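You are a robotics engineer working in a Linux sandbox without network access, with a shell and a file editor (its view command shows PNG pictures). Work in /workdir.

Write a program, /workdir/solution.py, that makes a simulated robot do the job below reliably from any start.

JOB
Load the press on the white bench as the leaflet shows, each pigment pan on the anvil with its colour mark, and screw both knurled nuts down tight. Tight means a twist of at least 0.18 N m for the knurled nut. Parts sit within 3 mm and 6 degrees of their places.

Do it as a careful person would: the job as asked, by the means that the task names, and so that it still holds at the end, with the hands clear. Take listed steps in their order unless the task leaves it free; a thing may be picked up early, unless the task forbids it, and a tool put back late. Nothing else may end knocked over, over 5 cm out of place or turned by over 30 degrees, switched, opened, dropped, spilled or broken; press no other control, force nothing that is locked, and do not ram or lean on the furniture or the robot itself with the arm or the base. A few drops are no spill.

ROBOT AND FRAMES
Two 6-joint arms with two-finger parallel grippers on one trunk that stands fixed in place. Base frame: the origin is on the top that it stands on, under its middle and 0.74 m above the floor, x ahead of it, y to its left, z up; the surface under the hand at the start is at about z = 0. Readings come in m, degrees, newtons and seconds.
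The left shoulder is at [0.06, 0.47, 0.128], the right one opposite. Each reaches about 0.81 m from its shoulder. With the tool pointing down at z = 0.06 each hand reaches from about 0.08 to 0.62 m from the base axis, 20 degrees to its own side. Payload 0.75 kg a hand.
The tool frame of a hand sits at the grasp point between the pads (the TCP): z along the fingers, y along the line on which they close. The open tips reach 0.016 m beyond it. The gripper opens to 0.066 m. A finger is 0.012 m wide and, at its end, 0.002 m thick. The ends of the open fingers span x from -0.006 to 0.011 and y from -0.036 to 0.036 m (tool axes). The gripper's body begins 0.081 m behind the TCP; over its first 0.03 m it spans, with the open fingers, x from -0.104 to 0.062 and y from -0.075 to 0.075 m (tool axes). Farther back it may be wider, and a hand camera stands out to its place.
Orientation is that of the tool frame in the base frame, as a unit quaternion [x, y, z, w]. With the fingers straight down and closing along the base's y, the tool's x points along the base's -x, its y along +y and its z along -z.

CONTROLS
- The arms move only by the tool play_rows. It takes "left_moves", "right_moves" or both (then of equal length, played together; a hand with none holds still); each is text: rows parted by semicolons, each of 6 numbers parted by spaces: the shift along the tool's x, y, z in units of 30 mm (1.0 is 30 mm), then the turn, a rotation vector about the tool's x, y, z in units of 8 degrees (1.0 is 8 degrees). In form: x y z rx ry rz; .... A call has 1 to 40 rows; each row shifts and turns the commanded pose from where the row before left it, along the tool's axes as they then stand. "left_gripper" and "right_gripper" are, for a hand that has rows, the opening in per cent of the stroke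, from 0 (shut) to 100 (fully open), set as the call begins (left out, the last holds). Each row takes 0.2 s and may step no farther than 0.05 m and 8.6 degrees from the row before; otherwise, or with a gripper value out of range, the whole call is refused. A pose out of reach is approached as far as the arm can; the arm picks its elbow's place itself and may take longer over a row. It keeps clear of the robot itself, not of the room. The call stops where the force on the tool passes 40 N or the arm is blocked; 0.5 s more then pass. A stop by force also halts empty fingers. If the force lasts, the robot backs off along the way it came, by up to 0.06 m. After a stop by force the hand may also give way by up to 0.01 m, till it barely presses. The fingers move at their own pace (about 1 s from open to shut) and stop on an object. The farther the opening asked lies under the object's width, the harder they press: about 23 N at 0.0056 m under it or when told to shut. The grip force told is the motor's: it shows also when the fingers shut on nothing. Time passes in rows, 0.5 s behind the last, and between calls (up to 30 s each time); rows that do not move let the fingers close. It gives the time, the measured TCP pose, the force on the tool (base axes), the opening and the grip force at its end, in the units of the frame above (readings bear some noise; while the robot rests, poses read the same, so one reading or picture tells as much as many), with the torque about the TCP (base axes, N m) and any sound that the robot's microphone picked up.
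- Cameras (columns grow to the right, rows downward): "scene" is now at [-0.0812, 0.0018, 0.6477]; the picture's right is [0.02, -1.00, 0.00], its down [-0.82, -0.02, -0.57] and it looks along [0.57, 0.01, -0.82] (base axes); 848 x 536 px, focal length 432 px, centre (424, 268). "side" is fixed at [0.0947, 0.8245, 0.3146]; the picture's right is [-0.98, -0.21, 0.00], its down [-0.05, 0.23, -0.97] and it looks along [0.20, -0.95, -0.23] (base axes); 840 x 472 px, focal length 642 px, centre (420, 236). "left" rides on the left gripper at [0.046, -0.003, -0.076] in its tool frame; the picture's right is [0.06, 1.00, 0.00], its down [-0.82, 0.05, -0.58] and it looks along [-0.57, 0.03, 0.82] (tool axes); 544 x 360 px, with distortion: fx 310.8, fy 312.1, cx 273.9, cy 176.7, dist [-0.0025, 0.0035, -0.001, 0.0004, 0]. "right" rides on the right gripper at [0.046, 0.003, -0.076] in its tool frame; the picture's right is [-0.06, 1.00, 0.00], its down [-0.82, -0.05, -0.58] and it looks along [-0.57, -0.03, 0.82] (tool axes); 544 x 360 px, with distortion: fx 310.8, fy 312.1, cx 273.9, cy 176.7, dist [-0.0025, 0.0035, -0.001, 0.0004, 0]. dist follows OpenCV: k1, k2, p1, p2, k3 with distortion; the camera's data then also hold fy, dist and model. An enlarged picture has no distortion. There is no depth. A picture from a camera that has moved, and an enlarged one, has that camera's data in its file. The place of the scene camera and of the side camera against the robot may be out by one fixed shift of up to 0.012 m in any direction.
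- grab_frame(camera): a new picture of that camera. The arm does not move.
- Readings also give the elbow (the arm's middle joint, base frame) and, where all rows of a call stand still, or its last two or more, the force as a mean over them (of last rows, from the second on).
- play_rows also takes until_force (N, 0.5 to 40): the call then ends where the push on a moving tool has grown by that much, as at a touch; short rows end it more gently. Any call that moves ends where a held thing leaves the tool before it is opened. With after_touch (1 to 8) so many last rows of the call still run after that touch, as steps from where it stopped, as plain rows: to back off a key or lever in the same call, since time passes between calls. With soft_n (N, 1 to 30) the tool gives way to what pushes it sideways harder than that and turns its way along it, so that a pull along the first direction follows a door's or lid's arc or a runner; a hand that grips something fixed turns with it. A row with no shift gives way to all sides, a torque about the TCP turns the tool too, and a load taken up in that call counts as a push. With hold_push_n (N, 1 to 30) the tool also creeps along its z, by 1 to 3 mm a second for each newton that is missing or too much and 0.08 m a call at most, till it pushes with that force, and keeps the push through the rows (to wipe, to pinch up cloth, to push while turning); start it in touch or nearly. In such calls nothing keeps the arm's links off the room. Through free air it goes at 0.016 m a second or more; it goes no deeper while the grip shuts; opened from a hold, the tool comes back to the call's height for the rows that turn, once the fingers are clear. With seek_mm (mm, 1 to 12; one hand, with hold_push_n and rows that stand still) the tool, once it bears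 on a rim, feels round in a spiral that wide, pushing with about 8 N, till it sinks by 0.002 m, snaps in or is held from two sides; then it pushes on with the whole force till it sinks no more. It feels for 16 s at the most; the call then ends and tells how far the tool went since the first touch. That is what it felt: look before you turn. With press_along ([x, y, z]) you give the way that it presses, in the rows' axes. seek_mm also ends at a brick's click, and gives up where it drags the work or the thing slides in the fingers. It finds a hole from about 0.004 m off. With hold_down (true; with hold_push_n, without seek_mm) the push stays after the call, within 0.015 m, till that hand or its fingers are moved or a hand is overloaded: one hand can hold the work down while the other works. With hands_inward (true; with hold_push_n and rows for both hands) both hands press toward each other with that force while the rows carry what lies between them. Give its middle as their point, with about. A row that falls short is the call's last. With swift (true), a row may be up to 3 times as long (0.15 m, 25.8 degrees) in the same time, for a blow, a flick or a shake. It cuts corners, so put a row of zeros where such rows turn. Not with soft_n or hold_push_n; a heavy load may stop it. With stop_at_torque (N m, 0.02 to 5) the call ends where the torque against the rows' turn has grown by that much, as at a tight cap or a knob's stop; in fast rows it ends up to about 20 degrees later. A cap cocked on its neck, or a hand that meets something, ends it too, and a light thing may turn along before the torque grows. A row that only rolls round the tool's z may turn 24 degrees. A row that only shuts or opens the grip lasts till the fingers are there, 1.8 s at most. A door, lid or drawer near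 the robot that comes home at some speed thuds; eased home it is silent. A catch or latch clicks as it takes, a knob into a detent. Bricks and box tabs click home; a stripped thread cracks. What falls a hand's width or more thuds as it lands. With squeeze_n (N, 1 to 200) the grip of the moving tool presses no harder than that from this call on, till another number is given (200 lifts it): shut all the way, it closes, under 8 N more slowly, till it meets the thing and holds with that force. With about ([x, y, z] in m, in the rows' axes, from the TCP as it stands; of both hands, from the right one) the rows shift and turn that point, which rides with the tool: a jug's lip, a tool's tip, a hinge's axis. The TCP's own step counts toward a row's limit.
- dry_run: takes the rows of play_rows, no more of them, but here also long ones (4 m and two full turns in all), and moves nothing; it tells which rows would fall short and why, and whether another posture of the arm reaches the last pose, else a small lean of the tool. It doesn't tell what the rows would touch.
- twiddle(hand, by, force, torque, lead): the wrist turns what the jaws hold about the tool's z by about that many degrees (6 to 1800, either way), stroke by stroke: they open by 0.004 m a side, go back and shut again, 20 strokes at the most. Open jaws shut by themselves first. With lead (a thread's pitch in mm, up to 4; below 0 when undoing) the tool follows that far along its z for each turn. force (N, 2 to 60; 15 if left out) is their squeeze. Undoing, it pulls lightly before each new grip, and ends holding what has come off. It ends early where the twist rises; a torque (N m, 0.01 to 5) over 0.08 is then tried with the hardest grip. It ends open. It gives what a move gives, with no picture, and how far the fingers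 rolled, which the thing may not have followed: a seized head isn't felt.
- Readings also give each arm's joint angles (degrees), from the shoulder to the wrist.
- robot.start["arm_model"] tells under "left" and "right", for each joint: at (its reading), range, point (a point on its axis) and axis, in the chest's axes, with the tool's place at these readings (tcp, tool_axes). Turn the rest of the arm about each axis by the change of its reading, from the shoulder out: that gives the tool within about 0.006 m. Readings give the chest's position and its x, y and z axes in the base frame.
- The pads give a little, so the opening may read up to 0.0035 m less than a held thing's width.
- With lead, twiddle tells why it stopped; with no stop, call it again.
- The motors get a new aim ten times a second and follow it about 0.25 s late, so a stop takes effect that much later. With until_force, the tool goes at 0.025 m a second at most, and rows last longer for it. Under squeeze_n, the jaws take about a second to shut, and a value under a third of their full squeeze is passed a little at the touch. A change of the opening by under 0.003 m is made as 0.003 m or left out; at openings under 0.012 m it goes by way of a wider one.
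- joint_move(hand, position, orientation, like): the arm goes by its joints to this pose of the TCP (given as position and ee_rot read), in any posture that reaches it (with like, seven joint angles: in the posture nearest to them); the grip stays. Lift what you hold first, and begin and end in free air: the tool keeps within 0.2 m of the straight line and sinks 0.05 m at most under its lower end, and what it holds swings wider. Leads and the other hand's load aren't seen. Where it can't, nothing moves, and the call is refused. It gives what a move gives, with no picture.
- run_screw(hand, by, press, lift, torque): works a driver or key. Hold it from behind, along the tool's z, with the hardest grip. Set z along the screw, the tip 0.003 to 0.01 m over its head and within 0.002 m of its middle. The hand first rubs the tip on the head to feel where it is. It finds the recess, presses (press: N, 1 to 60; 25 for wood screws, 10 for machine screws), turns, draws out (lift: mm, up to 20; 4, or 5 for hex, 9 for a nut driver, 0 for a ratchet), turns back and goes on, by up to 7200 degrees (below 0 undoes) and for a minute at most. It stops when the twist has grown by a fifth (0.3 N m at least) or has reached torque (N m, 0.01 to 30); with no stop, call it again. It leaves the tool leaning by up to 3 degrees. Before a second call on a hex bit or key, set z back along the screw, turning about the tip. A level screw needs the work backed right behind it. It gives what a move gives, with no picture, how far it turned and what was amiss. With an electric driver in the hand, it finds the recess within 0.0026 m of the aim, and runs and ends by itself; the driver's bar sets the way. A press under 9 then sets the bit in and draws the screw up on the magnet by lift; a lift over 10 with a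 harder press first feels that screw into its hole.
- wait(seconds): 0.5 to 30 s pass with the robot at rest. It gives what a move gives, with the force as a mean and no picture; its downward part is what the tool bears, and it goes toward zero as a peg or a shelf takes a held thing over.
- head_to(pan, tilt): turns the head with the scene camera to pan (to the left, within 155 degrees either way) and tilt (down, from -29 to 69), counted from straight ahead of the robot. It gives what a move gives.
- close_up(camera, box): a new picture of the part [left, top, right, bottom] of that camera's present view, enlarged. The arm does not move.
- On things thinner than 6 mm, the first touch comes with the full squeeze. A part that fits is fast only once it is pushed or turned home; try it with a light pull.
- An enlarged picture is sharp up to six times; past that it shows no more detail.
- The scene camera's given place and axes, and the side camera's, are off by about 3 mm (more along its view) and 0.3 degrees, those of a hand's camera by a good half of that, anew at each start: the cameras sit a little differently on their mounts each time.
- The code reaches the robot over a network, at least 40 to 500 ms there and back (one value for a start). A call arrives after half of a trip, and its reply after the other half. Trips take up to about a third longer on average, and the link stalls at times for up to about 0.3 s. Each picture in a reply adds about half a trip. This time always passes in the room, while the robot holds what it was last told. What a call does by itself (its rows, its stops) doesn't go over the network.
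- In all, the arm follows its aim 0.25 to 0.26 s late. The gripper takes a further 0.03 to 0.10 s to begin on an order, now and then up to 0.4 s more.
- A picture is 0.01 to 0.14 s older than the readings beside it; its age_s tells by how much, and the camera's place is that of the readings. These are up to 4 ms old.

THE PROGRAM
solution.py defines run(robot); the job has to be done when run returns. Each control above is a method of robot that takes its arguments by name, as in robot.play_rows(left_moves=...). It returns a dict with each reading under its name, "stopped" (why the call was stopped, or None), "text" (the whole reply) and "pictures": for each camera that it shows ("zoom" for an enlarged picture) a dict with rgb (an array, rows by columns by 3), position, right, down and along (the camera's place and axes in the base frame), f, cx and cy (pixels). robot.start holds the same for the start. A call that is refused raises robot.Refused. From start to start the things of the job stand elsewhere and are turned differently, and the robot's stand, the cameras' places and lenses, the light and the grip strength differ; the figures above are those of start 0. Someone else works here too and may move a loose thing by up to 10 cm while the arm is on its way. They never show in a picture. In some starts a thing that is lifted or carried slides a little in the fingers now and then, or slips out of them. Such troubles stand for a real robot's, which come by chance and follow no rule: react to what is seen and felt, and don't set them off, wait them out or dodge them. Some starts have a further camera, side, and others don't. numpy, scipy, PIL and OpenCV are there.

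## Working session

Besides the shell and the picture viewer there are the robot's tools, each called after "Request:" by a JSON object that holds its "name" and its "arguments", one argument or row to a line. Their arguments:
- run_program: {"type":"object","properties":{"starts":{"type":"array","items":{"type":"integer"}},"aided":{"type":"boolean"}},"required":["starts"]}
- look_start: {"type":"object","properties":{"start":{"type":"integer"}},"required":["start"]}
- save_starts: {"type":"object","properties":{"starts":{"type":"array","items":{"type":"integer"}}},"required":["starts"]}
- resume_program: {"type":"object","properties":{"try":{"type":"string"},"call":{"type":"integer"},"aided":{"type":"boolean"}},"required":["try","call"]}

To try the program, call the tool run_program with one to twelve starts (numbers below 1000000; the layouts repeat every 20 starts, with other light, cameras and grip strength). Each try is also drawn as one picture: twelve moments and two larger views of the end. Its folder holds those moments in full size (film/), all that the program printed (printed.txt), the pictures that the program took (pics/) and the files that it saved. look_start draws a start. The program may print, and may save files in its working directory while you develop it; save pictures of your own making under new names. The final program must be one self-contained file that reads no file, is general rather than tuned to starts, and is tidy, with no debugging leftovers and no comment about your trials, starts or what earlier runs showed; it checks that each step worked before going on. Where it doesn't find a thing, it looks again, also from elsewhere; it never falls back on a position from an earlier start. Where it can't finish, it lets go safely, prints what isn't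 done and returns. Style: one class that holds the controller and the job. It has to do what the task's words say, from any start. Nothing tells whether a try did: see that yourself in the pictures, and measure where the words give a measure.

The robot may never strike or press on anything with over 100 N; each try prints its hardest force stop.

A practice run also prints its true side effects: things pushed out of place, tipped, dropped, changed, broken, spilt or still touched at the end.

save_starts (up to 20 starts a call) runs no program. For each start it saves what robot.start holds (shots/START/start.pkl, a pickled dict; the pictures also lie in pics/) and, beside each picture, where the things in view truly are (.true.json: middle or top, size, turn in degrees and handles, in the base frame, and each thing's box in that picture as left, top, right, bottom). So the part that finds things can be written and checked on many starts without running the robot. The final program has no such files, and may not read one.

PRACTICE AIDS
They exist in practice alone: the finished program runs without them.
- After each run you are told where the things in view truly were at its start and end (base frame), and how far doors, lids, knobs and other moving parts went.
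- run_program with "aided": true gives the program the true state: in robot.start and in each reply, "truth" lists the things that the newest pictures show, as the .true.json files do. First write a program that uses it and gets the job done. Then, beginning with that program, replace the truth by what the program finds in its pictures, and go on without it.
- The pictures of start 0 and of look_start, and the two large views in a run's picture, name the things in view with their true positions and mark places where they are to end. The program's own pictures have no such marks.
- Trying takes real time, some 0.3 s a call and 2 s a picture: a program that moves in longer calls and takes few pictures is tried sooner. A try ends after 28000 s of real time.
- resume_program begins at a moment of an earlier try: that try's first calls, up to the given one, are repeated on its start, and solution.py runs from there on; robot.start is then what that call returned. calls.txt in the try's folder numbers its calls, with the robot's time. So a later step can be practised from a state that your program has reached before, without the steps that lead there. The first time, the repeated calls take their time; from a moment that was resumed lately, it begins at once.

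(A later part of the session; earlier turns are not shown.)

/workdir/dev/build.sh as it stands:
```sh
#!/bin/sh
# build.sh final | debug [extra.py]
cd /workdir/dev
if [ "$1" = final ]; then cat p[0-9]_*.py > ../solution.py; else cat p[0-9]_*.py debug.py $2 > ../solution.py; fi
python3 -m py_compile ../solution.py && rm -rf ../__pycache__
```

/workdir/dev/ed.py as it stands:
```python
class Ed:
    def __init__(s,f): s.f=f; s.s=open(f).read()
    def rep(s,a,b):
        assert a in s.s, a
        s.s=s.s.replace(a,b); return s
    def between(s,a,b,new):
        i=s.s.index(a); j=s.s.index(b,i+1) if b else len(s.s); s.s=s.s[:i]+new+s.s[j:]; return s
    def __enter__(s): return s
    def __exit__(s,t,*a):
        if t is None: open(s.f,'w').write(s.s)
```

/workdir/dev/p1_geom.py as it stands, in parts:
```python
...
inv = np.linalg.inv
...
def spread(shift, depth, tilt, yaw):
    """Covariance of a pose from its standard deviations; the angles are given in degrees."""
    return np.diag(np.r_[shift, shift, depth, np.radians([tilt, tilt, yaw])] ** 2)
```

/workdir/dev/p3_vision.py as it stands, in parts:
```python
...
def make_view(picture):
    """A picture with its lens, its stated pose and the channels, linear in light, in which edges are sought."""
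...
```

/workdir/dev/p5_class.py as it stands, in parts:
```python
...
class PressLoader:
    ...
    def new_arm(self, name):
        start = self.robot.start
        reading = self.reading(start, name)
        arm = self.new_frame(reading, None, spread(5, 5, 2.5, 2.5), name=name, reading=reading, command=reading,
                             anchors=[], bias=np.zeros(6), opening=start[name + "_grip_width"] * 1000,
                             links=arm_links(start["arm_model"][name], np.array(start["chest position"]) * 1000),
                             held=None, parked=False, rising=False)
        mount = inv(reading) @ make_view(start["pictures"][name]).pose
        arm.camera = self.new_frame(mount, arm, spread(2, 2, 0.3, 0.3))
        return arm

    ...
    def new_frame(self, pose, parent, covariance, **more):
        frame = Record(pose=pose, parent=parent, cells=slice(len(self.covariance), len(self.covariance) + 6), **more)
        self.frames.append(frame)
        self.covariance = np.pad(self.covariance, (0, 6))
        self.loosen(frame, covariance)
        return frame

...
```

Request:
{"name": "run_program", "arguments": {
  "starts": [6,7,13,16]
}}

```text
start 6: the program crashed; ended at 100 s after 43 calls; force stops 0; side effects: none; picture: runs/026_start6/film.png
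truly, at the start (base frame, m): three pan press middle [0.24, -0.006, 0.046], turned -162.0 degrees; pan of loose green pigment middle [0.263, 0.164, 0.015], turned -82.0 degrees; die collar middle [0.323, 0.318, 0.015], turned -82.0 degrees; pressing tile middle [0.402, 0.329, 0.014], turned -82.0 degrees; brass plunger middle [0.265, -0.248, 0.021], turned -94.0 degrees; pan of loose purple pigment middle [0.243, 0.307, 0.015], turned -82.0 degrees; die collar middle [0.333, 0.246, 0.015], turned -82.0 degrees; pressing tile middle [0.412, 0.258, 0.014], turned -82.0 degrees; brass plunger middle [0.261, -0.308, 0.021], turned -94.0 degrees; pan of loose orange pigment middle [0.253, 0.235, 0.015], turned -82.0 degrees; die collar middle [0.343, 0.175, 0.015], turned -82.0 degrees; pressing tile middle [0.422, 0.186, 0.014], turned -82.0 degrees; brass plunger middle [0.257, -0.367, 0.021], turned -94.0 degrees; guide plate middle [0.378, -0.315, 0.022], turned -94.0 degrees; pressure bar middle [0.445, -0.319, 0.018], turned -94.0 degrees; knurled nut middle [0.316, -0.271, 0.012], turned -94.0 degrees
truly, at the end (base frame, m): three pan press middle [0.24, -0.006, 0.046], turned -162.0 degrees; pan of loose green pigment middle [0.285, 0.008, 0.024], turned -18.0 degrees; die collar middle [0.323, 0.318, 0.015], turned -82.0 degrees; pressing tile middle [0.402, 0.329, 0.014], turned -82.0 degrees; brass plunger middle [0.265, -0.248, 0.021], turned -94.0 degrees; pan of loose purple pigment middle [0.243, 0.307, 0.015], turned -82.0 degrees; die collar middle [0.333, 0.246, 0.015], turned -82.0 degrees; pressing tile middle [0.412, 0.258, 0.014], turned -82.0 degrees; brass plunger middle [0.261, -0.308, 0.021], turned -94.0 degrees; pan of loose orange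 pigment middle [0.253, 0.235, 0.015], turned -82.0 degrees; die collar middle [0.343, 0.175, 0.015], turned -82.0 degrees; pressing tile middle [0.422, 0.186, 0.014], turned -82.0 degrees; brass plunger middle [0.257, -0.367, 0.021], turned -94.0 degrees; guide plate middle [0.378, -0.315, 0.022], turned -94.0 degrees; pressure bar middle [0.445, -0.319, 0.018], turned -94.0 degrees; knurled nut middle [0.316, -0.271, 0.012], turned -94.0 degrees
Traceback (most recent call last):
  File "solution.py", line 1655, in run
    d.work()
    ~~~~~~^^
  File "solution.py", line 1540, in work
    self.install(*self.steps[0])
    ~~~~~~~~~~~~^^^^^^^^^^^^^^^^
  File "solution.py", line 1624, in install
    if s.bench: s.save()
                ~~~~~~^^
  File "solution.py", line 1627, in save
    keep = [a.wide for a in s.arms], s.bench.view
            ^^^^^^
AttributeError: 'types.SimpleNamespace' object has no attribute 'wide'

start 7: the program crashed; ended at 116 s after 53 calls; force stops 0; side effects: none; picture: runs/026_start7/film.png
truly, at the start (base frame, m): three pan press middle [0.337, 0.082, 0.046], turned 126.0 degrees; pan of loose green pigment middle [0.279, 0.285, 0.015], turned -88.0 degrees; die collar middle [0.353, 0.432, 0.015], turned -88.0 degrees; pressing tile middle [0.433, 0.435, 0.014], turned -88.0 degrees; brass plunger middle [0.264, -0.155, 0.021], turned -87.0 degrees; pan of loose purple pigment middle [0.273, 0.428, 0.015], turned -88.0 degrees; die collar middle [0.356, 0.36, 0.015], turned -88.0 degrees; pressing tile middle [0.436, 0.363, 0.014], turned -88.0 degrees; brass plunger middle [0.267, -0.215, 0.021], turned -87.0 degrees; pan of loose orange pigment middle [0.276, 0.357, 0.015], turned -88.0 degrees;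 die collar middle [0.359, 0.288, 0.015], turned -88.0 degrees; pressing tile middle [0.439, 0.291, 0.014], turned -88.0 degrees; brass plunger middle [0.271, -0.275, 0.021], turned -87.0 degrees; guide plate middle [0.384, -0.208, 0.022], turned -87.0 degrees; pressure bar middle [0.452, -0.204, 0.018], turned -87.0 degrees; knurled nut middle [0.318, -0.172, 0.012], turned -87.0 degrees
truly, at the end (base frame, m): three pan press middle [0.337, 0.082, 0.046], turned 126.0 degrees; pan of loose green pigment middle [0.366, 0.042, 0.024], turned -98.0 degrees; die collar middle [0.353, 0.432, 0.015], turned -88.0 degrees; pressing tile middle [0.433, 0.435, 0.014], turned -88.0 degrees; brass plunger middle [0.264, -0.155, 0.021], turned -87.0 degrees; pan of loose purple pigment middle [0.273, 0.428, 0.015], turned -88.0 degrees; die collar middle [0.356, 0.36, 0.015], turned -88.0 degrees; pressing tile middle [0.436, 0.363, 0.014], turned -88.0 degrees; brass plunger middle [0.267, -0.215, 0.021], turned -87.0 degrees; pan of loose orange pigment middle [0.276, 0.357, 0.015], turned -88.0 degrees; die collar middle [0.359, 0.288, 0.015], turned -88.0 degrees; pressing tile middle [0.439, 0.291, 0.014], turned -88.0 degrees; brass plunger middle [0.271, -0.275, 0.021], turned -87.0 degrees; guide plate middle [0.384, -0.208, 0.022], turned -87.0 degrees; pressure bar middle [0.452, -0.204, 0.018], turned -87.0 degrees; knurled nut middle [0.318, -0.172, 0.012], turned -87.0 degrees
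Traceback (most recent call last):
  File "solution.py", line 1655, in run
    d.work()
    ~~~~~~^^
  File "solution.py", line 1540, in work
    self.install(*self.steps[0])
    ~~~~~~~~~~~~^^^^^^^^^^^^^^^^
  File "solution.py", line 1624, in install
    if s.bench: s.save()
                ~~~~~~^^
  File "solution.py", line 1627, in save
    keep = [a.wide for a in s.arms], s.bench.view
            ^^^^^^
AttributeError: 'types.SimpleNamespace' object has no attribute 'wide'

start 13: the program crashed; ended at 100 s after 45 calls; force stops 0; side effects: none; picture: runs/026_start13/film.png
truly, at the start (base frame, m): three pan press middle [0.377, -0.041, 0.046], turned 6.0 degrees; pan of loose green pigment middle [0.25, 0.185, 0.015], turned -84.0 degrees; die collar middle [0.314, 0.337, 0.015], turned -84.0 degrees; pressing tile middle [0.394, 0.345, 0.014], turned -84.0 degrees; brass plunger middle [0.259, -0.246, 0.021], turned -90.0 degrees; pan of loose purple pigment middle [0.235, 0.328, 0.015], turned -84.0 degrees; die collar middle [0.322, 0.265, 0.015], turned -84.0 degrees; pressing tile middle [0.401, 0.274, 0.014], turned -84.0 degrees; brass plunger middle [0.259, -0.306, 0.021], turned -90.0 degrees; pan of loose orange pigment middle [0.242, 0.257, 0.015], turned -84.0 degrees; die collar middle [0.329, 0.194, 0.015], turned -84.0 degrees; pressing tile middle [0.409, 0.202, 0.014], turned -84.0 degrees; brass plunger middle [0.259, -0.366, 0.021], turned -90.0 degrees; guide plate middle [0.372, -0.268, 0.022], turned 85.0 degrees; pressure bar middle [0.444, -0.306, 0.018], turned -90.0 degrees; knurled nut middle [0.312, -0.266, 0.012], turned -90.0 degrees
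truly, at the end (base frame, m): three pan press middle [0.377, -0.041, 0.046], turned 6.0 degrees; pan of loose green pigment middle [0.329, -0.047, 0.024], turned -140.0 degrees; die collar middle [0.314, 0.337, 0.015], turned -84.0 degrees; pressing tile middle [0.394, 0.345, 0.014], turned -84.0 degrees; brass plunger middle [0.259, -0.246, 0.021], turned -90.0 degrees; pan of loose purple pigment middle [0.235, 0.328, 0.015], turned -84.0 degrees; die collar middle [0.322, 0.265, 0.015], turned -84.0 degrees; pressing tile middle [0.401, 0.274, 0.014], turned -84.0 degrees; brass plunger middle [0.259, -0.306, 0.021], turned -90.0 degrees; pan of loose orange pigment middle [0.242, 0.257, 0.015], turned -84.0 degrees; die collar middle [0.329, 0.194, 0.015], turned -84.0 degrees; pressing tile middle [0.409, 0.202, 0.014], turned -84.0 degrees; brass plunger middle [0.259, -0.366, 0.021], turned -90.0 degrees; guide plate middle [0.372, -0.268, 0.022], turned 85.0 degrees; pressure bar middle [0.444, -0.306, 0.018], turned -90.0 degrees; knurled nut middle [0.312, -0.266, 0.012], turned -90.0 degrees
Traceback (most recent call last):
  File "solution.py", line 1655, in run
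    d.work()
    ~~~~~~^^
  File "solution.py", line 1540, in work
    self.install(*self.steps[0])
    ~~~~~~~~~~~~^^^^^^^^^^^^^^^^
  File "solution.py", line 1624, in install
    if s.bench: s.save()
                ~~~~~~^^
  File "solution.py", line 1627, in save
    keep = [a.wide for a in s.arms], s.bench.view
            ^^^^^^
AttributeError: 'types.SimpleNamespace' object has no attribute 'wide'

start 16: the program crashed; ended at 110 s after 50 calls; force stops 0; side effects: none; picture: runs/026_start16/film.png
truly, at the start (base frame, m): three pan press middle [0.353, -0.076, 0.046], turned -7.0 degrees; pan of loose green pigment middle [0.261, 0.138, 0.015], turned -91.0 degrees; die collar middle [0.344, 0.281, 0.015], turned -91.0 degrees; pressing tile middle [0.424, 0.279, 0.014], turned -91.0 degrees; brass plunger middle [0.255, -0.261, 0.021], turned -84.0 degrees; pan of loose purple pigment middle [0.264, 0.282, 0.015], turned -91.0 degrees; die collar middle [0.343, 0.209, 0.015], turned -91.0 degrees; pressing tile middle [0.423, 0.207, 0.014], turned -91.0 degrees; brass plunger middle [0.261, -0.32, 0.021], turned -84.0 degrees; pan of loose orange pigment middle [0.263, 0.21, 0.015], turned -91.0 degrees; die collar middle [0.341, 0.137, 0.015], turned -91.0 degrees; pressing tile middle [0.421, 0.135, 0.014], turned -91.0 degrees; brass plunger middle [0.267, -0.38, 0.021], turned -84.0 degrees; guide plate middle [0.401, -0.375, 0.022], turned 94.0 degrees; pressure bar middle [0.445, -0.301, 0.018], turned -84.0 degrees; knurled nut middle [0.309, -0.275, 0.012], turned -84.0 degrees
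truly, at the end (base frame, m): three pan press middle [0.353, -0.076, 0.046], turned -7.0 degrees; pan of loose green pigment middle [0.305, -0.07, 0.024], turned -39.0 degrees; die collar middle [0.344, 0.281, 0.015], turned -91.0 degrees; pressing tile middle [0.424, 0.279, 0.014], turned -91.0 degrees; brass plunger middle [0.255, -0.261, 0.021], turned -84.0 degrees; pan of loose purple pigment middle [0.264, 0.282, 0.015], turned -91.0 degrees; die collar middle [0.343, 0.209, 0.015], turned -91.0 degrees; pressing tile middle [0.423, 0.207, 0.014], turned -91.0 degrees; brass plunger middle [0.261, -0.32, 0.021], turned -84.0 degrees; pan of loose orange pigment middle [0.263, 0.21, 0.015], turned -91.0 degrees; die collar middle [0.341, 0.137, 0.015], turned -91.0 degrees; pressing tile middle [0.421, 0.135, 0.014], turned -91.0 degrees; brass plunger middle [0.267, -0.38, 0.021], turned -84.0 degrees; guide plate middle [0.401, -0.375, 0.022], turned 94.0 degrees; pressure bar middle [0.445, -0.301, 0.018], turned -84.0 degrees; knurled nut middle [0.309, -0.275, 0.012], turned -84.0 degrees
Traceback (most recent call last):
  File "solution.py", line 1655, in run
    d.work()
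    ~~~~~~^^
  File "solution.py", line 1540, in work
    self.install(*self.steps[0])
    ~~~~~~~~~~~~^^^^^^^^^^^^^^^^
  File "solution.py", line 1624, in install
    if s.bench: s.save()
                ~~~~~~^^
  File "solution.py", line 1627, in save
    keep = [a.wide for a in s.arms], s.bench.view
            ^^^^^^
AttributeError: 'types.SimpleNamespace' object has no attribute 'wide'
```

```bash
cd /workdir/dev; python3 - <<'E'
from ed import Ed
with Ed('p5_class.py') as e:
    e.rep('''                             held=None, parked=False, rising=False)
        mount = inv(reading) @ make_view(start["pictures"][name]).pose
        arm.camera = self.new_frame(mount, arm, spread(2, 2, 0.3, 0.3))''','''                             held=None, parked=False, rising=False, wide=make_view(start["pictures"][name]))
        arm.camera = self.new_frame(inv(reading) @ arm.wide.pose, arm, spread(2, 2, 0.3, 0.3))''')
E
cat debug.py; cat sm.py; ./build.sh debug; nproc
```

```text
import time, pickle, traceback, os
np.set_printoptions(precision=1, suppress=True, linewidth=200)
OBS = []
LOG = open('log.txt', 'w')
def dg(s): return np.r_[s[:3], np.degrees(s[3:])]
class Counting:
    def __init__(s, r): s.r = r; s.n = 0; s.t = 0; s.start = r.start; s.Refused = r.Refused
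    def __getattr__(s, k):
        def f(**a):
            s.n += 1; x = getattr(s.r, k)(**a); s.t = x.get('time_s', s.t); s.last = x
            extra = [q for q in x if not any(w in q for w in ('_position', '_ee_rot', '_force', '_torque', '_grip_width', '_joint', '_elbow', 'chest', 'head pan', 'joints allow', 'time_s', 'text', 'pictures', 'stopped', 'taken', 'truth', 'mean force', 'times; it has'))]
            if x.get('stopped') and 'torque grew' not in x['stopped'] or extra: L('!!', k, x.get('stopped'), {q: x[q] for q in extra})
            return x
        return f
def L(*a): print('%d/%.0f' % (R.n, R.t), *a, file=LOG, flush=True)
_fit = fit
def fit(*a):
    global LASTFIT
    LASTFIT = _fit(*a); return LASTFIT
class Debug(PressLoader):
    pic = None
    def flush(s):
        if s.pic is not None: cv2.imwrite('o%04d.jpg' % s.pic[0], s.pic[2][..., ::-1]); s.pic = None
    def observe(s, camera, view, frame, body, covers=(), demands=EXPECTED):
        guess, _, cov = s.relation(camera, frame)
        ok = super().observe(camera, view, frame, body, covers, demands); f = LASTFIT
        name = lambda b: next((k for k in SHAPES if SHAPES[k] is b), 'press' if b.solids else 'fingers')
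        arm = camera.parent
        OBS.append(dict(n=R.n, loaded=len(STEPS) - len(s.steps), arm=arm and arm.name, reading=arm and arm.reading, world=s.where(frame), kind=name(body), guess=guess, cov=cov, covers=[(name(b), p) for b, p in covers], tool=inv(camera.pose) if arm else None, opening=arm and arm.opening, pose=f.pose, score=f.score, ok=ok, held=bool(arm) and arm.held is frame))
        if s.pic is None or s.pic[1] is not view:
            s.flush(); im = np.clip((view.rgb / 255) ** 0.75 * 255, 0, 255).astype(np.uint8); s.pic = (R.n, view, cv2.resize(im, None, fx=1.5, fy=1.5, interpolation=cv2.INTER_CUBIC))
        for u in (traced(view, body, f.pose, covers).pixels + .5) * 1.5 - .5:
            cv2.circle(s.pic[2], (int(u[0] * 16), int(u[1] * 16)), 13, (0, 255, 255) if ok else (255, 0, 0), -1, cv2.LINE_AA, 4)
        if f.seen >= 10: L('   see', getattr(frame, 'kind', 'fingers'), 'ok' if ok else 'NO', '%.2f/%d/%.0f%s' % (f.score, f.seen, f.surprise, 'z' if view.focal[0] > 450 else ''), dg(step_of(inv(guess) @ f.pose)), 'sd', dg(np.sqrt(np.diag(cov))))
        return ok
    def move(s, arm, poses, opening=None, **o):
        r = super().move(arm, poses, opening, **o)
        L('      mv', len(poses), 'z%.1f' % poses[-1][2, 3], 'miss', dg(s.miss(arm, poses[-1])), 'bias', dg(arm.bias), 'F', np.array(R.last[arm.name + '_force']), 'w%.1f' % arm.opening, 'post', posture(arm.links, arm.reading).round())
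        return r
    def approach(s, arm, goal, *a):
        super().approach(arm, goal, *a)
        L('      ap', 'z%.1f' % goal[2, 3], 'miss', dg(s.miss(arm, goal)), 'bias', dg(arm.bias), 'F', np.array(R.last[arm.name + '_force']), 'w%.1f' % arm.opening, 'post', posture(arm.links, arm.reading).round())
    def look(s, arm, thing):
        L('  look', thing.kind)
        super().look(arm, thing); L('  err', dg(twist_between(arm.reading, arm.pose)))
    def measure_held(s, arm):
        r = super().measure_held(arm); L('  held' if r else 'NOTE held unseen', dg(step_of(arm.held.pose @ holding(arm.held.part.grip, 0)))); return r
    def plan(s, thing, slot):
        t = time.time(); p = super().plan(thing, slot)
        L('PLAN', thing.kind, slot, p.arm.name, 'cost %.1f' % p.cost, 'lean %.0f' % np.degrees(np.arcsin(p.grip[0, 2])), 'rest', None if p.rest is None else p.rest[:2, 3], '%.1fs' % (time.time() - t)); return p
    def stroke_plan(s, nut):
        p = super().stroke_plan(nut); L('PLAN strokes', p.arm.name, 'cost %.1f' % p.cost, 'lean %.0f' % np.degrees(np.arcsin(p.grip[0, 2])), 'turn %.0f' % np.degrees(p.yaws[0] - p.yaws[-1])); return p
    def sweep(s, arm, poses, *a, **k):
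        ok = super().sweep(arm, poses, *a, **k); r = R.last; s.peak = arm.twist
        L('  sweep', dg(s.miss(arm, poses[-1])), 'F', np.array(r[arm.name + '_force']), 'T %.2f' % arm.twist, 'w%.1f' % arm.opening, ok); return ok
    def stroke(s, nut, plan, drag, firm):
        p = s.where(nut)[:3, 3]; r = super().stroke(nut, plan, drag, firm); L('  stroke from', p, 'drag', drag[:2], 'z %.1f' % s.nut_heights[nut.slot], firm, r); return r
    def is_down(s, arm, nut):
        z = s.nut_heights[nut.slot]; r = super().is_down(arm, nut); L('SEATED down', r, nut.pose[:3, 3], 'counted %.1f' % z, 'T %.2f' % s.peak); return r
    def retreat(s, setback):
        L('SETBACK', setback); super().retreat(setback)
    def prepare(s):
        if 'RESUME' not in globals(): super().prepare()
    def is_seated(s, arm, thing, slot):
        r = super().is_seated(arm, thing, slot); L('SEATED', thing.kind, r, thing.pose[:3, 3] - (slot, 0, thing.part.seat), 'tilt %.1f' % tilt_of(thing.pose)); return r
    def survey(s, kind):
        L('SURVEY'); old = list(s.things)
        try: super().survey(kind)
        finally: L('found' if not old else 'NOTE found', [(t.kind, s.where(t)[:3, 3].round().astype(int).tolist(), t.levels) for t in s.things if not any(t is o for o in old)])
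    def install(s, kind, slot):
        s.flush(); L('STEP', kind, slot)
        if s.bench: s.save()
        return super().install(kind, slot)
    def save(s):
            keep = [a.wide for a in s.arms], s.bench.view
            def slim(v): return Record(**{**v.__dict__, 'rgb': v.rgb.astype(np.uint8), 'channels': None, 'gain': None})
            for a in s.arms: a.wide = slim(a.wide)
            s.bench.view = slim(s.bench.view)
            pickle.dump({k: v for k, v in s.__dict__.items() if k not in ('robot', 'pic')}, open('state%04d.pkl' % R.n, 'wb'))
            for a, w in zip(s.arms, keep[0]): a.wide = w
            s.bench.view = keep[1]
def wrap(name):
    def f(s, *a, **k):
        L(' ' + name, *[x for x in a if isinstance(x, (int, float, str))])
        r = getattr(PressLoader, name)(s, *a, **k)
        if isinstance(r, (int, float)): L(' ' + name, '-> %.1f' % r)
        return r
    setattr(Debug, name, f)
for _n in WRAP if 'WRAP' in globals() else 'pick put_down sight insert settle lower tighten travel set_grip'.split(): wrap(_n)
def run(robot):
    global R
    R = Counting(robot); d = Debug.__new__(Debug) if 'RESUME' in globals() else Debug(R); d.robot = R
    try:
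        if 'RESUME' in globals():
            d.__dict__.update(pickle.load(open(RESUME, 'rb'))); d.bench.view.rgb = d.bench.view.rgb.astype(np.float32)
            d.shapes['press'] = SHAPES['press']
            for k, x in STEPS[:len(STEPS) - len(d.steps)]:
                if k not in ('tile', 'nut', 'tighten'): d.shapes['press'] = joined(d.shapes['press'], SHAPES[k], x, PARTS[k].seat)
            for k in SHAPES:
                if k != 'press': d.shapes[k] = SHAPES[k]
            for t in d.things: t.body, t.part = d.shapes[t.kind], PARTS[t.kind]
            R.n = int(RESUME[-8:-4])
        d.work()
    finally: d.flush(); L('END'); pickle.dump(OBS, open('obs.pkl', 'wb'))
import sys,re
# compact summary of a log: sm.py rundir [from to regex]
def tidy(l): return re.sub(r' +',' ',l).replace('[ ','[').replace(' ]',']')
if len(sys.argv)>2 and sys.argv[2].isdigit():
    L=open(sys.argv[1]+'/log.txt').read().splitlines()
    a,b=int(sys.argv[2]),int(sys.argv[3]); pat=sys.argv[4] if len(sys.argv)>4 else '.'
    for l in L:
        if a<=int(l.split('/')[0])<=b and re.search(pat,l): print(tidy(l)[:170])
else:
  for run in sys.argv[1:]:
    print('==',run); o=''
    for l in map(tidy,open(run+'/log.txt').read().splitlines()):
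        w=l.split(); n=w[0].split('/')[0]
        if w[1]=='STEP': o+='\n'*(w[2:4] in (['collar','-48.0'],['tile','-48.0'],['plunger','-48.0'],['plate','0.0'],['nut','-86.0'],['nut','86.0']))+' | %s %s'%(n,w[2])
        elif w[1]=='PLAN' and w[2]=='strokes': o+=' %s%s/%s'%(w[3][0],w[7],w[9])
        elif w[1]=='PLAN': o+=' %s%s'%(w[4][0],w[8])+(' REST' if w[10]!='None' else '')
        elif w[1]=='SEATED': o+=' '+('' if w[3]=='True' else 'NOT ')+' '.join(w[4:]).replace('tilt ','t')
        elif re.search(r'SETBACK|!!|NOTE|END',l): o+='\n    '+l[:150]+'\n   '
    print(re.sub(r'\n +\n','\n',o))
2
```

Request:
{"name": "run_program", "arguments": {
  "starts": [6,7,13,16]
}}

```text
start 6: the program ran to its end; ended at 1625 s after 666 calls; force stops 0; side effects: none; picture: runs/027_start6/film.png
truly, at the start (base frame, m): three pan press middle [0.24, -0.006, 0.046], turned -162.0 degrees; pan of loose green pigment middle [0.263, 0.164, 0.015], turned -82.0 degrees; die collar middle [0.323, 0.318, 0.015], turned -82.0 degrees; pressing tile middle [0.402, 0.329, 0.014], turned -82.0 degrees; brass plunger middle [0.265, -0.248, 0.021], turned -94.0 degrees; pan of loose purple pigment middle [0.243, 0.307, 0.015], turned -82.0 degrees; die collar middle [0.333, 0.246, 0.015], turned -82.0 degrees; pressing tile middle [0.412, 0.258, 0.014], turned -82.0 degrees; brass plunger middle [0.261, -0.308, 0.021], turned -94.0 degrees; pan of loose orange pigment middle [0.253, 0.235, 0.015], turned -82.0 degrees; die collar middle [0.343, 0.175, 0.015], turned -82.0 degrees; pressing tile middle [0.422, 0.186, 0.014], turned -82.0 degrees; brass plunger middle [0.257, -0.367, 0.021], turned -94.0 degrees; guide plate middle [0.378, -0.315, 0.022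], turned -94.0 degrees; pressure bar middle [0.445, -0.319, 0.018], turned -94.0 degrees; knurled nut middle [0.316, -0.271, 0.012], turned -94.0 degrees
truly, at the end (base frame, m): three pan press middle [0.242, -0.009, 0.046], turned -163.0 degrees; pan of loose green pigment middle [0.287, 0.005, 0.024], turned -16.0 degrees; die collar middle [0.196, -0.023, 0.025], turned 145.0 degrees; pressing tile middle [0.196, -0.024, 0.029], turned 146.0 degrees; brass plunger middle [0.288, 0.006, 0.049], turned -138.0 degrees; pan of loose purple pigment middle [0.241, -0.009, 0.024], turned -66.0 degrees; die collar middle [0.242, -0.009, 0.025], turned -4.0 degrees; pressing tile middle [0.242, -0.009, 0.029], turned -112.0 degrees; brass plunger middle [0.243, -0.008, 0.049], turned -109.0 degrees; pan of loose orange pigment middle [0.196, -0.024, 0.024], turned 143.0 degrees; die collar middle [0.287, 0.005, 0.025], turned -18.0 degrees; pressing tile middle [0.287, 0.006, 0.029], turned -27.0 degrees; brass plunger middle [0.196, -0.022, 0.049], turned -93.0 degrees; guide plate middle [0.242, -0.009, 0.057], turned -163.0 degrees; pressure bar middle [0.241, -0.01, 0.071], turned -163.0 degrees; knurled nut middle [0.324, 0.015, 0.083], turned -117.0 degrees
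The press is loaded and both nuts are tight.

start 7: the program ran to its end; ended at 2414 s after 1219 calls; force stops 0; side effects: none; picture: runs/027_start7/film.png
truly, at the start (base frame, m): three pan press middle [0.337, 0.082, 0.046], turned 126.0 degrees; pan of loose green pigment middle [0.279, 0.285, 0.015], turned -88.0 degrees; die collar middle [0.353, 0.432, 0.015], turned -88.0 degrees; pressing tile middle [0.433, 0.435, 0.014], turned -88.0 degrees; brass plunger middle [0.264, -0.155, 0.021], turned -87.0 degrees; pan of loose purple pigment middle [0.273, 0.428, 0.015], turned -88.0 degrees; die collar middle [0.356, 0.36, 0.015], turned -88.0 degrees; pressing tile middle [0.436, 0.363, 0.014], turned -88.0 degrees; brass plunger middle [0.267, -0.215, 0.021], turned -87.0 degrees; pan of loose orange pigment middle [0.276, 0.357, 0.015], turned -88.0 degrees; die collar middle [0.359, 0.288, 0.015], turned -88.0 degrees; pressing tile middle [0.439, 0.291, 0.014], turned -88.0 degrees; brass plunger middle [0.271, -0.275, 0.021], turned -87.0 degrees; guide plate middle [0.384, -0.208, 0.022], turned -87.0 degrees; pressure bar middle [0.452, -0.204, 0.018], turned -87.0 degrees; knurled nut middle [0.318, -0.172, 0.012], turned -87.0 degrees
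truly, at the end (base frame, m): three pan press middle [0.343, 0.08, 0.046], turned 123.0 degrees; pan of loose green pigment middle [0.369, 0.039, 0.024], turned -103.0 degrees; die collar middle [0.317, 0.12, 0.025], turned -143.0 degrees; pressing tile middle [0.316, 0.12, 0.029], turned -138.0 degrees; brass plunger middle [0.369, 0.04, 0.049], turned -144.0 degrees; pan of loose purple pigment middle [0.343, 0.08, 0.024], turned -145.0 degrees; die collar middle [0.343, 0.079, 0.025], turned -85.0 degrees; pressing tile middle [0.343, 0.079, 0.029], turned -131.0 degrees; brass plunger middle [0.343, 0.079, 0.049], turned -99.0 degrees; pan of loose orange pigment middle [0.316, 0.12, 0.024], turned -115.0 degrees; die collar middle [0.369, 0.039, 0.025], turned -85.0 degrees; pressing tile middle [0.368, 0.039, 0.029], turned -102.0 degrees; brass plunger middle [0.316, 0.12, 0.049], turned 6.0 degrees; guide plate middle [0.343, 0.079, 0.057], turned -57.0 degrees; pressure bar middle [0.343, 0.079, 0.071], turned -57.0 degrees; knurled nut middle [0.39, 0.008, 0.083], turned -138.0 degrees
Not finished (the press is not in sight). Still to do: tightening

start 13: the program ran to its end; ended at 1876 s after 932 calls; force stops 0; side effects: none; picture: runs/027_start13/film.png
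truly, at the start (base frame, m): three pan press middle [0.377, -0.041, 0.046], turned 6.0 degrees; pan of loose green pigment middle [0.25, 0.185, 0.015], turned -84.0 degrees; die collar middle [0.314, 0.337, 0.015], turned -84.0 degrees; pressing tile middle [0.394, 0.345, 0.014], turned -84.0 degrees; brass plunger middle [0.259, -0.246, 0.021], turned -90.0 degrees; pan of loose purple pigment middle [0.235, 0.328, 0.015], turned -84.0 degrees; die collar middle [0.322, 0.265, 0.015], turned -84.0 degrees; pressing tile middle [0.401, 0.274, 0.014], turned -84.0 degrees; brass plunger middle [0.259, -0.306, 0.021], turned -90.0 degrees; pan of loose orange pigment middle [0.242, 0.257, 0.015], turned -84.0 degrees; die collar middle [0.329, 0.194, 0.015], turned -84.0 degrees; pressing tile middle [0.409, 0.202, 0.014], turned -84.0 degrees; brass plunger middle [0.259, -0.366, 0.021], turned -90.0 degrees; guide plate middle [0.372, -0.268, 0.022], turned 85.0 degrees; pressure bar middle [0.444, -0.306, 0.018], turned -90.0 degrees; knurled nut middle [0.312, -0.266, 0.012], turned -90.0 degrees
truly, at the end (base frame, m): three pan press middle [0.377, -0.049, 0.046], turned 2.0 degrees; pan of loose green pigment middle [0.329, -0.05, 0.024], turned -146.0 degrees; die collar middle [0.425, -0.047, 0.025], turned 140.0 degrees; pressing tile middle [0.424, -0.048, 0.029], turned -125.0 degrees; brass plunger middle [0.329, -0.05, 0.049], turned -148.0 degrees; pan of loose purple pigment middle [0.376, -0.049, 0.024], turned -112.0 degrees; die collar middle [0.377, -0.049, 0.025], turned -52.0 degrees; pressing tile middle [0.377, -0.05, 0.029], turned -101.0 degrees; brass plunger middle [0.376, -0.049, 0.049], turned -133.0 degrees; pan of loose orange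 pigment middle [0.424, -0.048, 0.024], turned -99.0 degrees; die collar middle [0.329, -0.05, 0.025], turned -38.0 degrees; pressing tile middle [0.328, -0.05, 0.029], turned -163.0 degrees; brass plunger middle [0.424, -0.048, 0.049], turned -88.0 degrees; guide plate middle [0.377, -0.049, 0.057], turned 2.0 degrees; pressure bar middle [0.377, -0.048, 0.071], turned -178.0 degrees; knurled nut middle [0.291, -0.051, 0.083], turned -103.0 degrees
Not finished (the press is not in sight). Still to do: knurled nut, tightening, tightening

start 16: the program ran to its end; ended at 1859 s after 848 calls; force stops 0; side effects: none; picture: runs/027_start16/film.png
truly, at the start (base frame, m): three pan press middle [0.353, -0.076, 0.046], turned -7.0 degrees; pan of loose green pigment middle [0.261, 0.138, 0.015], turned -91.0 degrees; die collar middle [0.344, 0.281, 0.015], turned -91.0 degrees; pressing tile middle [0.424, 0.279, 0.014], turned -91.0 degrees; brass plunger middle [0.255, -0.261, 0.021], turned -84.0 degrees; pan of loose purple pigment middle [0.264, 0.282, 0.015], turned -91.0 degrees; die collar middle [0.343, 0.209, 0.015], turned -91.0 degrees; pressing tile middle [0.423, 0.207, 0.014], turned -91.0 degrees; brass plunger middle [0.261, -0.32, 0.021], turned -84.0 degrees; pan of loose orange pigment middle [0.263, 0.21, 0.015], turned -91.0 degrees; die collar middle [0.341, 0.137, 0.015], turned -91.0 degrees; pressing tile middle [0.421, 0.135, 0.014], turned -91.0 degrees; brass plunger middle [0.267, -0.38, 0.021], turned -84.0 degrees; guide plate middle [0.401, -0.375, 0.022], turned 94.0 degrees; pressure bar middle [0.445, -0.301, 0.018], turned -84.0 degrees; knurled nut middle [0.309, -0.275, 0.012], turned -84.0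 degrees
truly, at the end (base frame, m): three pan press middle [0.352, -0.07, 0.046], turned -5.0 degrees; pan of loose green pigment middle [0.305, -0.065, 0.024], turned -54.0 degrees; die collar middle [0.399, -0.075, 0.025], turned 110.0 degrees; pressing tile middle [0.398, -0.075, 0.029], turned 151.0 degrees; brass plunger middle [0.305, -0.065, 0.049], turned -107.0 degrees; pan of loose purple pigment middle [0.352, -0.07, 0.024], turned -100.0 degrees; die collar middle [0.353, -0.07, 0.025], turned -69.0 degrees; pressing tile middle [0.353, -0.071, 0.029], turned -131.0 degrees; brass plunger middle [0.353, -0.069, 0.049], turned -138.0 degrees; pan of loose orange pigment middle [0.399, -0.075, 0.024], turned 169.0 degrees; die collar middle [0.305, -0.065, 0.025], turned -51.0 degrees; pressing tile middle [0.306, -0.065, 0.029], turned -53.0 degrees; brass plunger middle [0.4, -0.074, 0.049], turned -122.0 degrees; guide plate middle [0.353, -0.07, 0.057], turned -5.0 degrees; pressure bar middle [0.352, -0.071, 0.071], turned 175.0 degrees; knurled nut middle [0.266, -0.062, 0.083], turned -88.0 degrees
The press is loaded and both nuts are tight.
```

```bash
cd /workdir; python3 dev/sm.py runs/027*
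```

```text
== runs/027_start13
 | 14 pan l16 [0.4 0.2 -2.3] t0.8 | 59 pan l16 [-0.2 -0.3 -0.4] t0.3 | 93 pan l24 [0. -1.3 0.4] t0.1
 | 126 collar l16 [-0.2 0.2 -0.8] t0.3 | 153 collar l16 [-0.7 0.3 -0.7] t0.2 | 190 collar l0 REST r8 [-0.4 0.2 -0.5] t0.2
 | 248 tile l16 [-0.9 1.3 0.9] t1.4 | 285 tile l16 [-0.5 -0.3 -0.4] t0.7 | 314 tile l24 [-0.3 0.2 0.4] t0.5
 | 352 plunger r0 [-0.2 0.2 -0.3] t0.2 | 383 plunger r0 [-0.6 0.1 -0.2] t0.0 | 407 plunger r8 [0.3 -0.2 0.1] t0.2
 | 436 plate r0 [-0.5 -0.2 0.1] t0.2 | 487 bar r8 [-0.7 -0.3 -1.4] t0.5
 | 522 nut r0 [-0.6 -0.6 -0.1] t1.4 | 560 tighten r0/280 [-85.8 0. 76.1] counted 76.2 T 0.53
 | 642 nut r16
    671/1413 SETBACK the right hand does not come to its place
    699/1458 SETBACK the press is not in sight
    706/1467 NOTE found [('press', [368, -43, 0], ())]
    r24
    737/1523 SETBACK the press is not in sight
    744/1532 NOTE found [('press', [368, -45, 0], ())]
    r16 NOT [-8.2 0.1 -1.4] t0.5 r24
    805/1643 SETBACK the knurled nut does not go down
    812/1652 SETBACK the press is not in sight
    819/1663 NOTE found [('press', [368, -48, 0], ())]
    845/1714 SETBACK the press is not in sight
    852/1723 NOTE found [('press', [368, -48, 0], ())]
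    r16
    899/1817 SETBACK the press is not in sight
    906/1826 NOTE found [('press', [368, -50, 0], ())]
    r16
    930/1868 SETBACK the press is not in sight
    932/1876 END
   
== runs/027_start16
 | 14 pan l16 [-0.6 0.3 -0.8] t0.6 | 45 pan l16 [-0.5 0.2 -0.5] t0.3 | 77 pan l0 REST r0 [0.3 0.4 0.3] t0.4
 | 129 collar l16 [-0.9 0.1 -0.6] t0.3 | 161 collar l24 [-0.6 -0.3 -0.4] t0.2 | 191 collar l0 REST r0 [-0.3 -0.3 -0.5] t0.2
 | 248 tile l16
    271/542 SETBACK the left hand is held up
    280/557 NOTE held unseen [-3.2 0.2 1.2 0.5 16.3 -0.1]
    280/557 SETBACK the tile cannot be made out in the fingers
    [0. 0.5 0.9] t0.5 | 306 tile l24 [-0.4 0.6 1.8] t3.7 | 339 tile l0 REST r0 [-1.7 -0.5 1.9] t6.0
 | 397 plunger r0 [0.2 -0.4 -0.3] t0.3 | 430 plunger r0 [-0.3 -0.3 -0.3] t0.4 | 455 plunger r0 [-0.4 -0.7 -0.3] t0.2
 | 483 plate r0 [-0. 0.1 0.6] t0.4 | 525 bar r0 [-0.1 -0.1 -0.8] t1.2
 | 558 nut r0 [-0.3 -0.2 -0.4] t0.5 | 592 tighten r0/280
    661/1382 !! play_rows stopped in row 18 (right hand): the held thing left the tool; the commanded pose is now the measured one {}
    [-85.8 0.1 76.] counted 75.8 T 0.39
 | 673 nut r8
    692/1439 SETBACK the press is not in sight
    699/1449 NOTE found [('press', [348, -73, 0], ())]
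    725/1501 SETBACK the press is not in sight
    732/1509 NOTE found [('press', [348, -73, 0], ())]
    r8
    741/1534 !! play_rows stopped in row 5 (right hand): the held thing left the tool; the commanded pose is now the measured one {}
    [0.2 0.2 0.5] t1.5 | 745 tighten r0/280
    812/1795 !! play_rows stopped in row 15 (right hand): the held thing left the tool; the commanded pose is now the measured one {}
    [86.1 -0. 76.] counted 75.8 T 0.40 | 833 tighten r0/280 [-85.9 0. 75.7] counted 76.0 T 0.40
    848/1859 END
   
== runs/027_start6
 | 14 pan l0 [-0.2 0.5 -0.5] t0.2 | 47 pan l0 [-0.1 1.1 -0.2] t0.3 | 71 pan l0 [0. 0.1 0.2] t0.5
 | 99 collar l0 [1.1 -0.1 -0.8] t0.2 | 126 collar l0 [0.9 -0. -0.6] t0.5 | 154 collar l0 [-0. 0. -1.] t0.1
 | 183 tile l0 [0.7 -0.5 0.1] t3.4 | 219 tile l0 [-0.6 -1.1 1.9] t6.8 | 248 tile l0 [-0.2 0.3 0.9] t0.3
 | 273 plunger r0 [-0.2 0.2 -0.3] t0.4 | 300 plunger r0 [-0.7 0.2 0.3] t0.2 | 325 plunger r0 [-0.1 -0.3 0.1] t0.2
 | 352 plate r0 [-0. 0.1 0.3] t0.2 | 390 bar r0 [0.3 0.7 -0.6] t0.6
 | 425 nut r8 [0.6 1.2 0.5] t0.9 | 453 tighten l0/280
    457/925 SETBACK the press is not in sight
    464/935 NOTE found [('press', [234, -5, 0], ())]
    l0/280
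    530/1212 !! play_rows stopped in row 22 (left hand): the held thing left the tool; the commanded pose is now the measured one {}
    [-85.9 0.2 75.4] counted 75.7 T 0.41
 | 541 nut r0 [-0.2 0.7 0.3] t1.3 | 572 tighten l0/280
    642/1575 !! play_rows stopped in row 18 (left hand): the held thing left the tool; the commanded pose is now the measured one {}
    [85.9 0.3 75.6] counted 75.8 T 0.38 | 653 tighten l0/280 [-86.1 0.1 75.3] counted 76.0 T 0.49
    666/1625 END
   
== runs/027_start7
 | 14 pan l0 [-0.7 -0.1 0.2] t0.2 | 58 pan l0 [0.1 0.3 0.3] t0.3 | 90 pan l0 [-1.4 0.1 0.7] t0.3
 | 119 collar l0 [0.6 0.5 -0.4] t0.0 | 150 collar l0 [0.5 0.7 -0.1] t0.4 | 180 collar l0 [-0.1 0.4 -0.] t0.4
 | 213 tile l0 [1.1 0.9 0.5] t3.1 | 240 tile l0 [-0.1 0.3 1.9] t5.7 | 267 tile l0 [1.1 0.5 0.9] t3.0
 | 296 plunger r16 [-0.3 0.2 -0.2] t0.4 | 331 plunger r24 [-1.9 0.6 -0.6] t0.3 | 360 plunger r0 REST l0 [0.4 0.4 0.2] t0.1
 | 411 plate r0 REST l0 NOT [-1.1 0.3 19.8] t0.5 l0 NOT [-1.3 0.3 19.2] t0.7 l0
    542/1016 SETBACK the guide plate has not found both posts
    [-0.1 0.2 0.1] t0.4 | 577 bar r0 REST l0 [-1.2 0.9 2.4] t1.2
 | 639 nut r16 [-0.2 0.9 -1.4] t1.8 | 676 tighten l8/120 [-86.1 -0. 76.8] counted 76.2 T 0.49
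 | 833 nut r0 REST
    844/1686 NOTE held unseen [0.1 0. -0.2 0.1 0.2 -0.]
    l0 [0.7 0.2 0.2] t1.0 | 887 tighten l0/280
    976/2013 !! play_rows stopped in row 39 (left hand): the held thing left the tool; the commanded pose is now the measured one {}
    [85.7 0.1 76.] counted 75.8 T 0.48 | 996 tighten l16/90
    1014/2075 SETBACK the press is not in sight
    l16/90
    1038/2114 SETBACK the press is not in sight
    l16/90
    1062/2153 SETBACK the press is not in sight
    l16/90
    1086/2191 SETBACK the press is not in sight
    l16/90
    1111/2232 SETBACK the press is not in sight
    l16/90
    1135/2271 SETBACK the press is not in sight
    l16/90
    1159/2310 SETBACK the press is not in sight
    l16/90
    1192/2366 SETBACK the press is not in sight
    l16/90
    1217/2407 SETBACK the press is not in sight
    1219/2414 END
   
```

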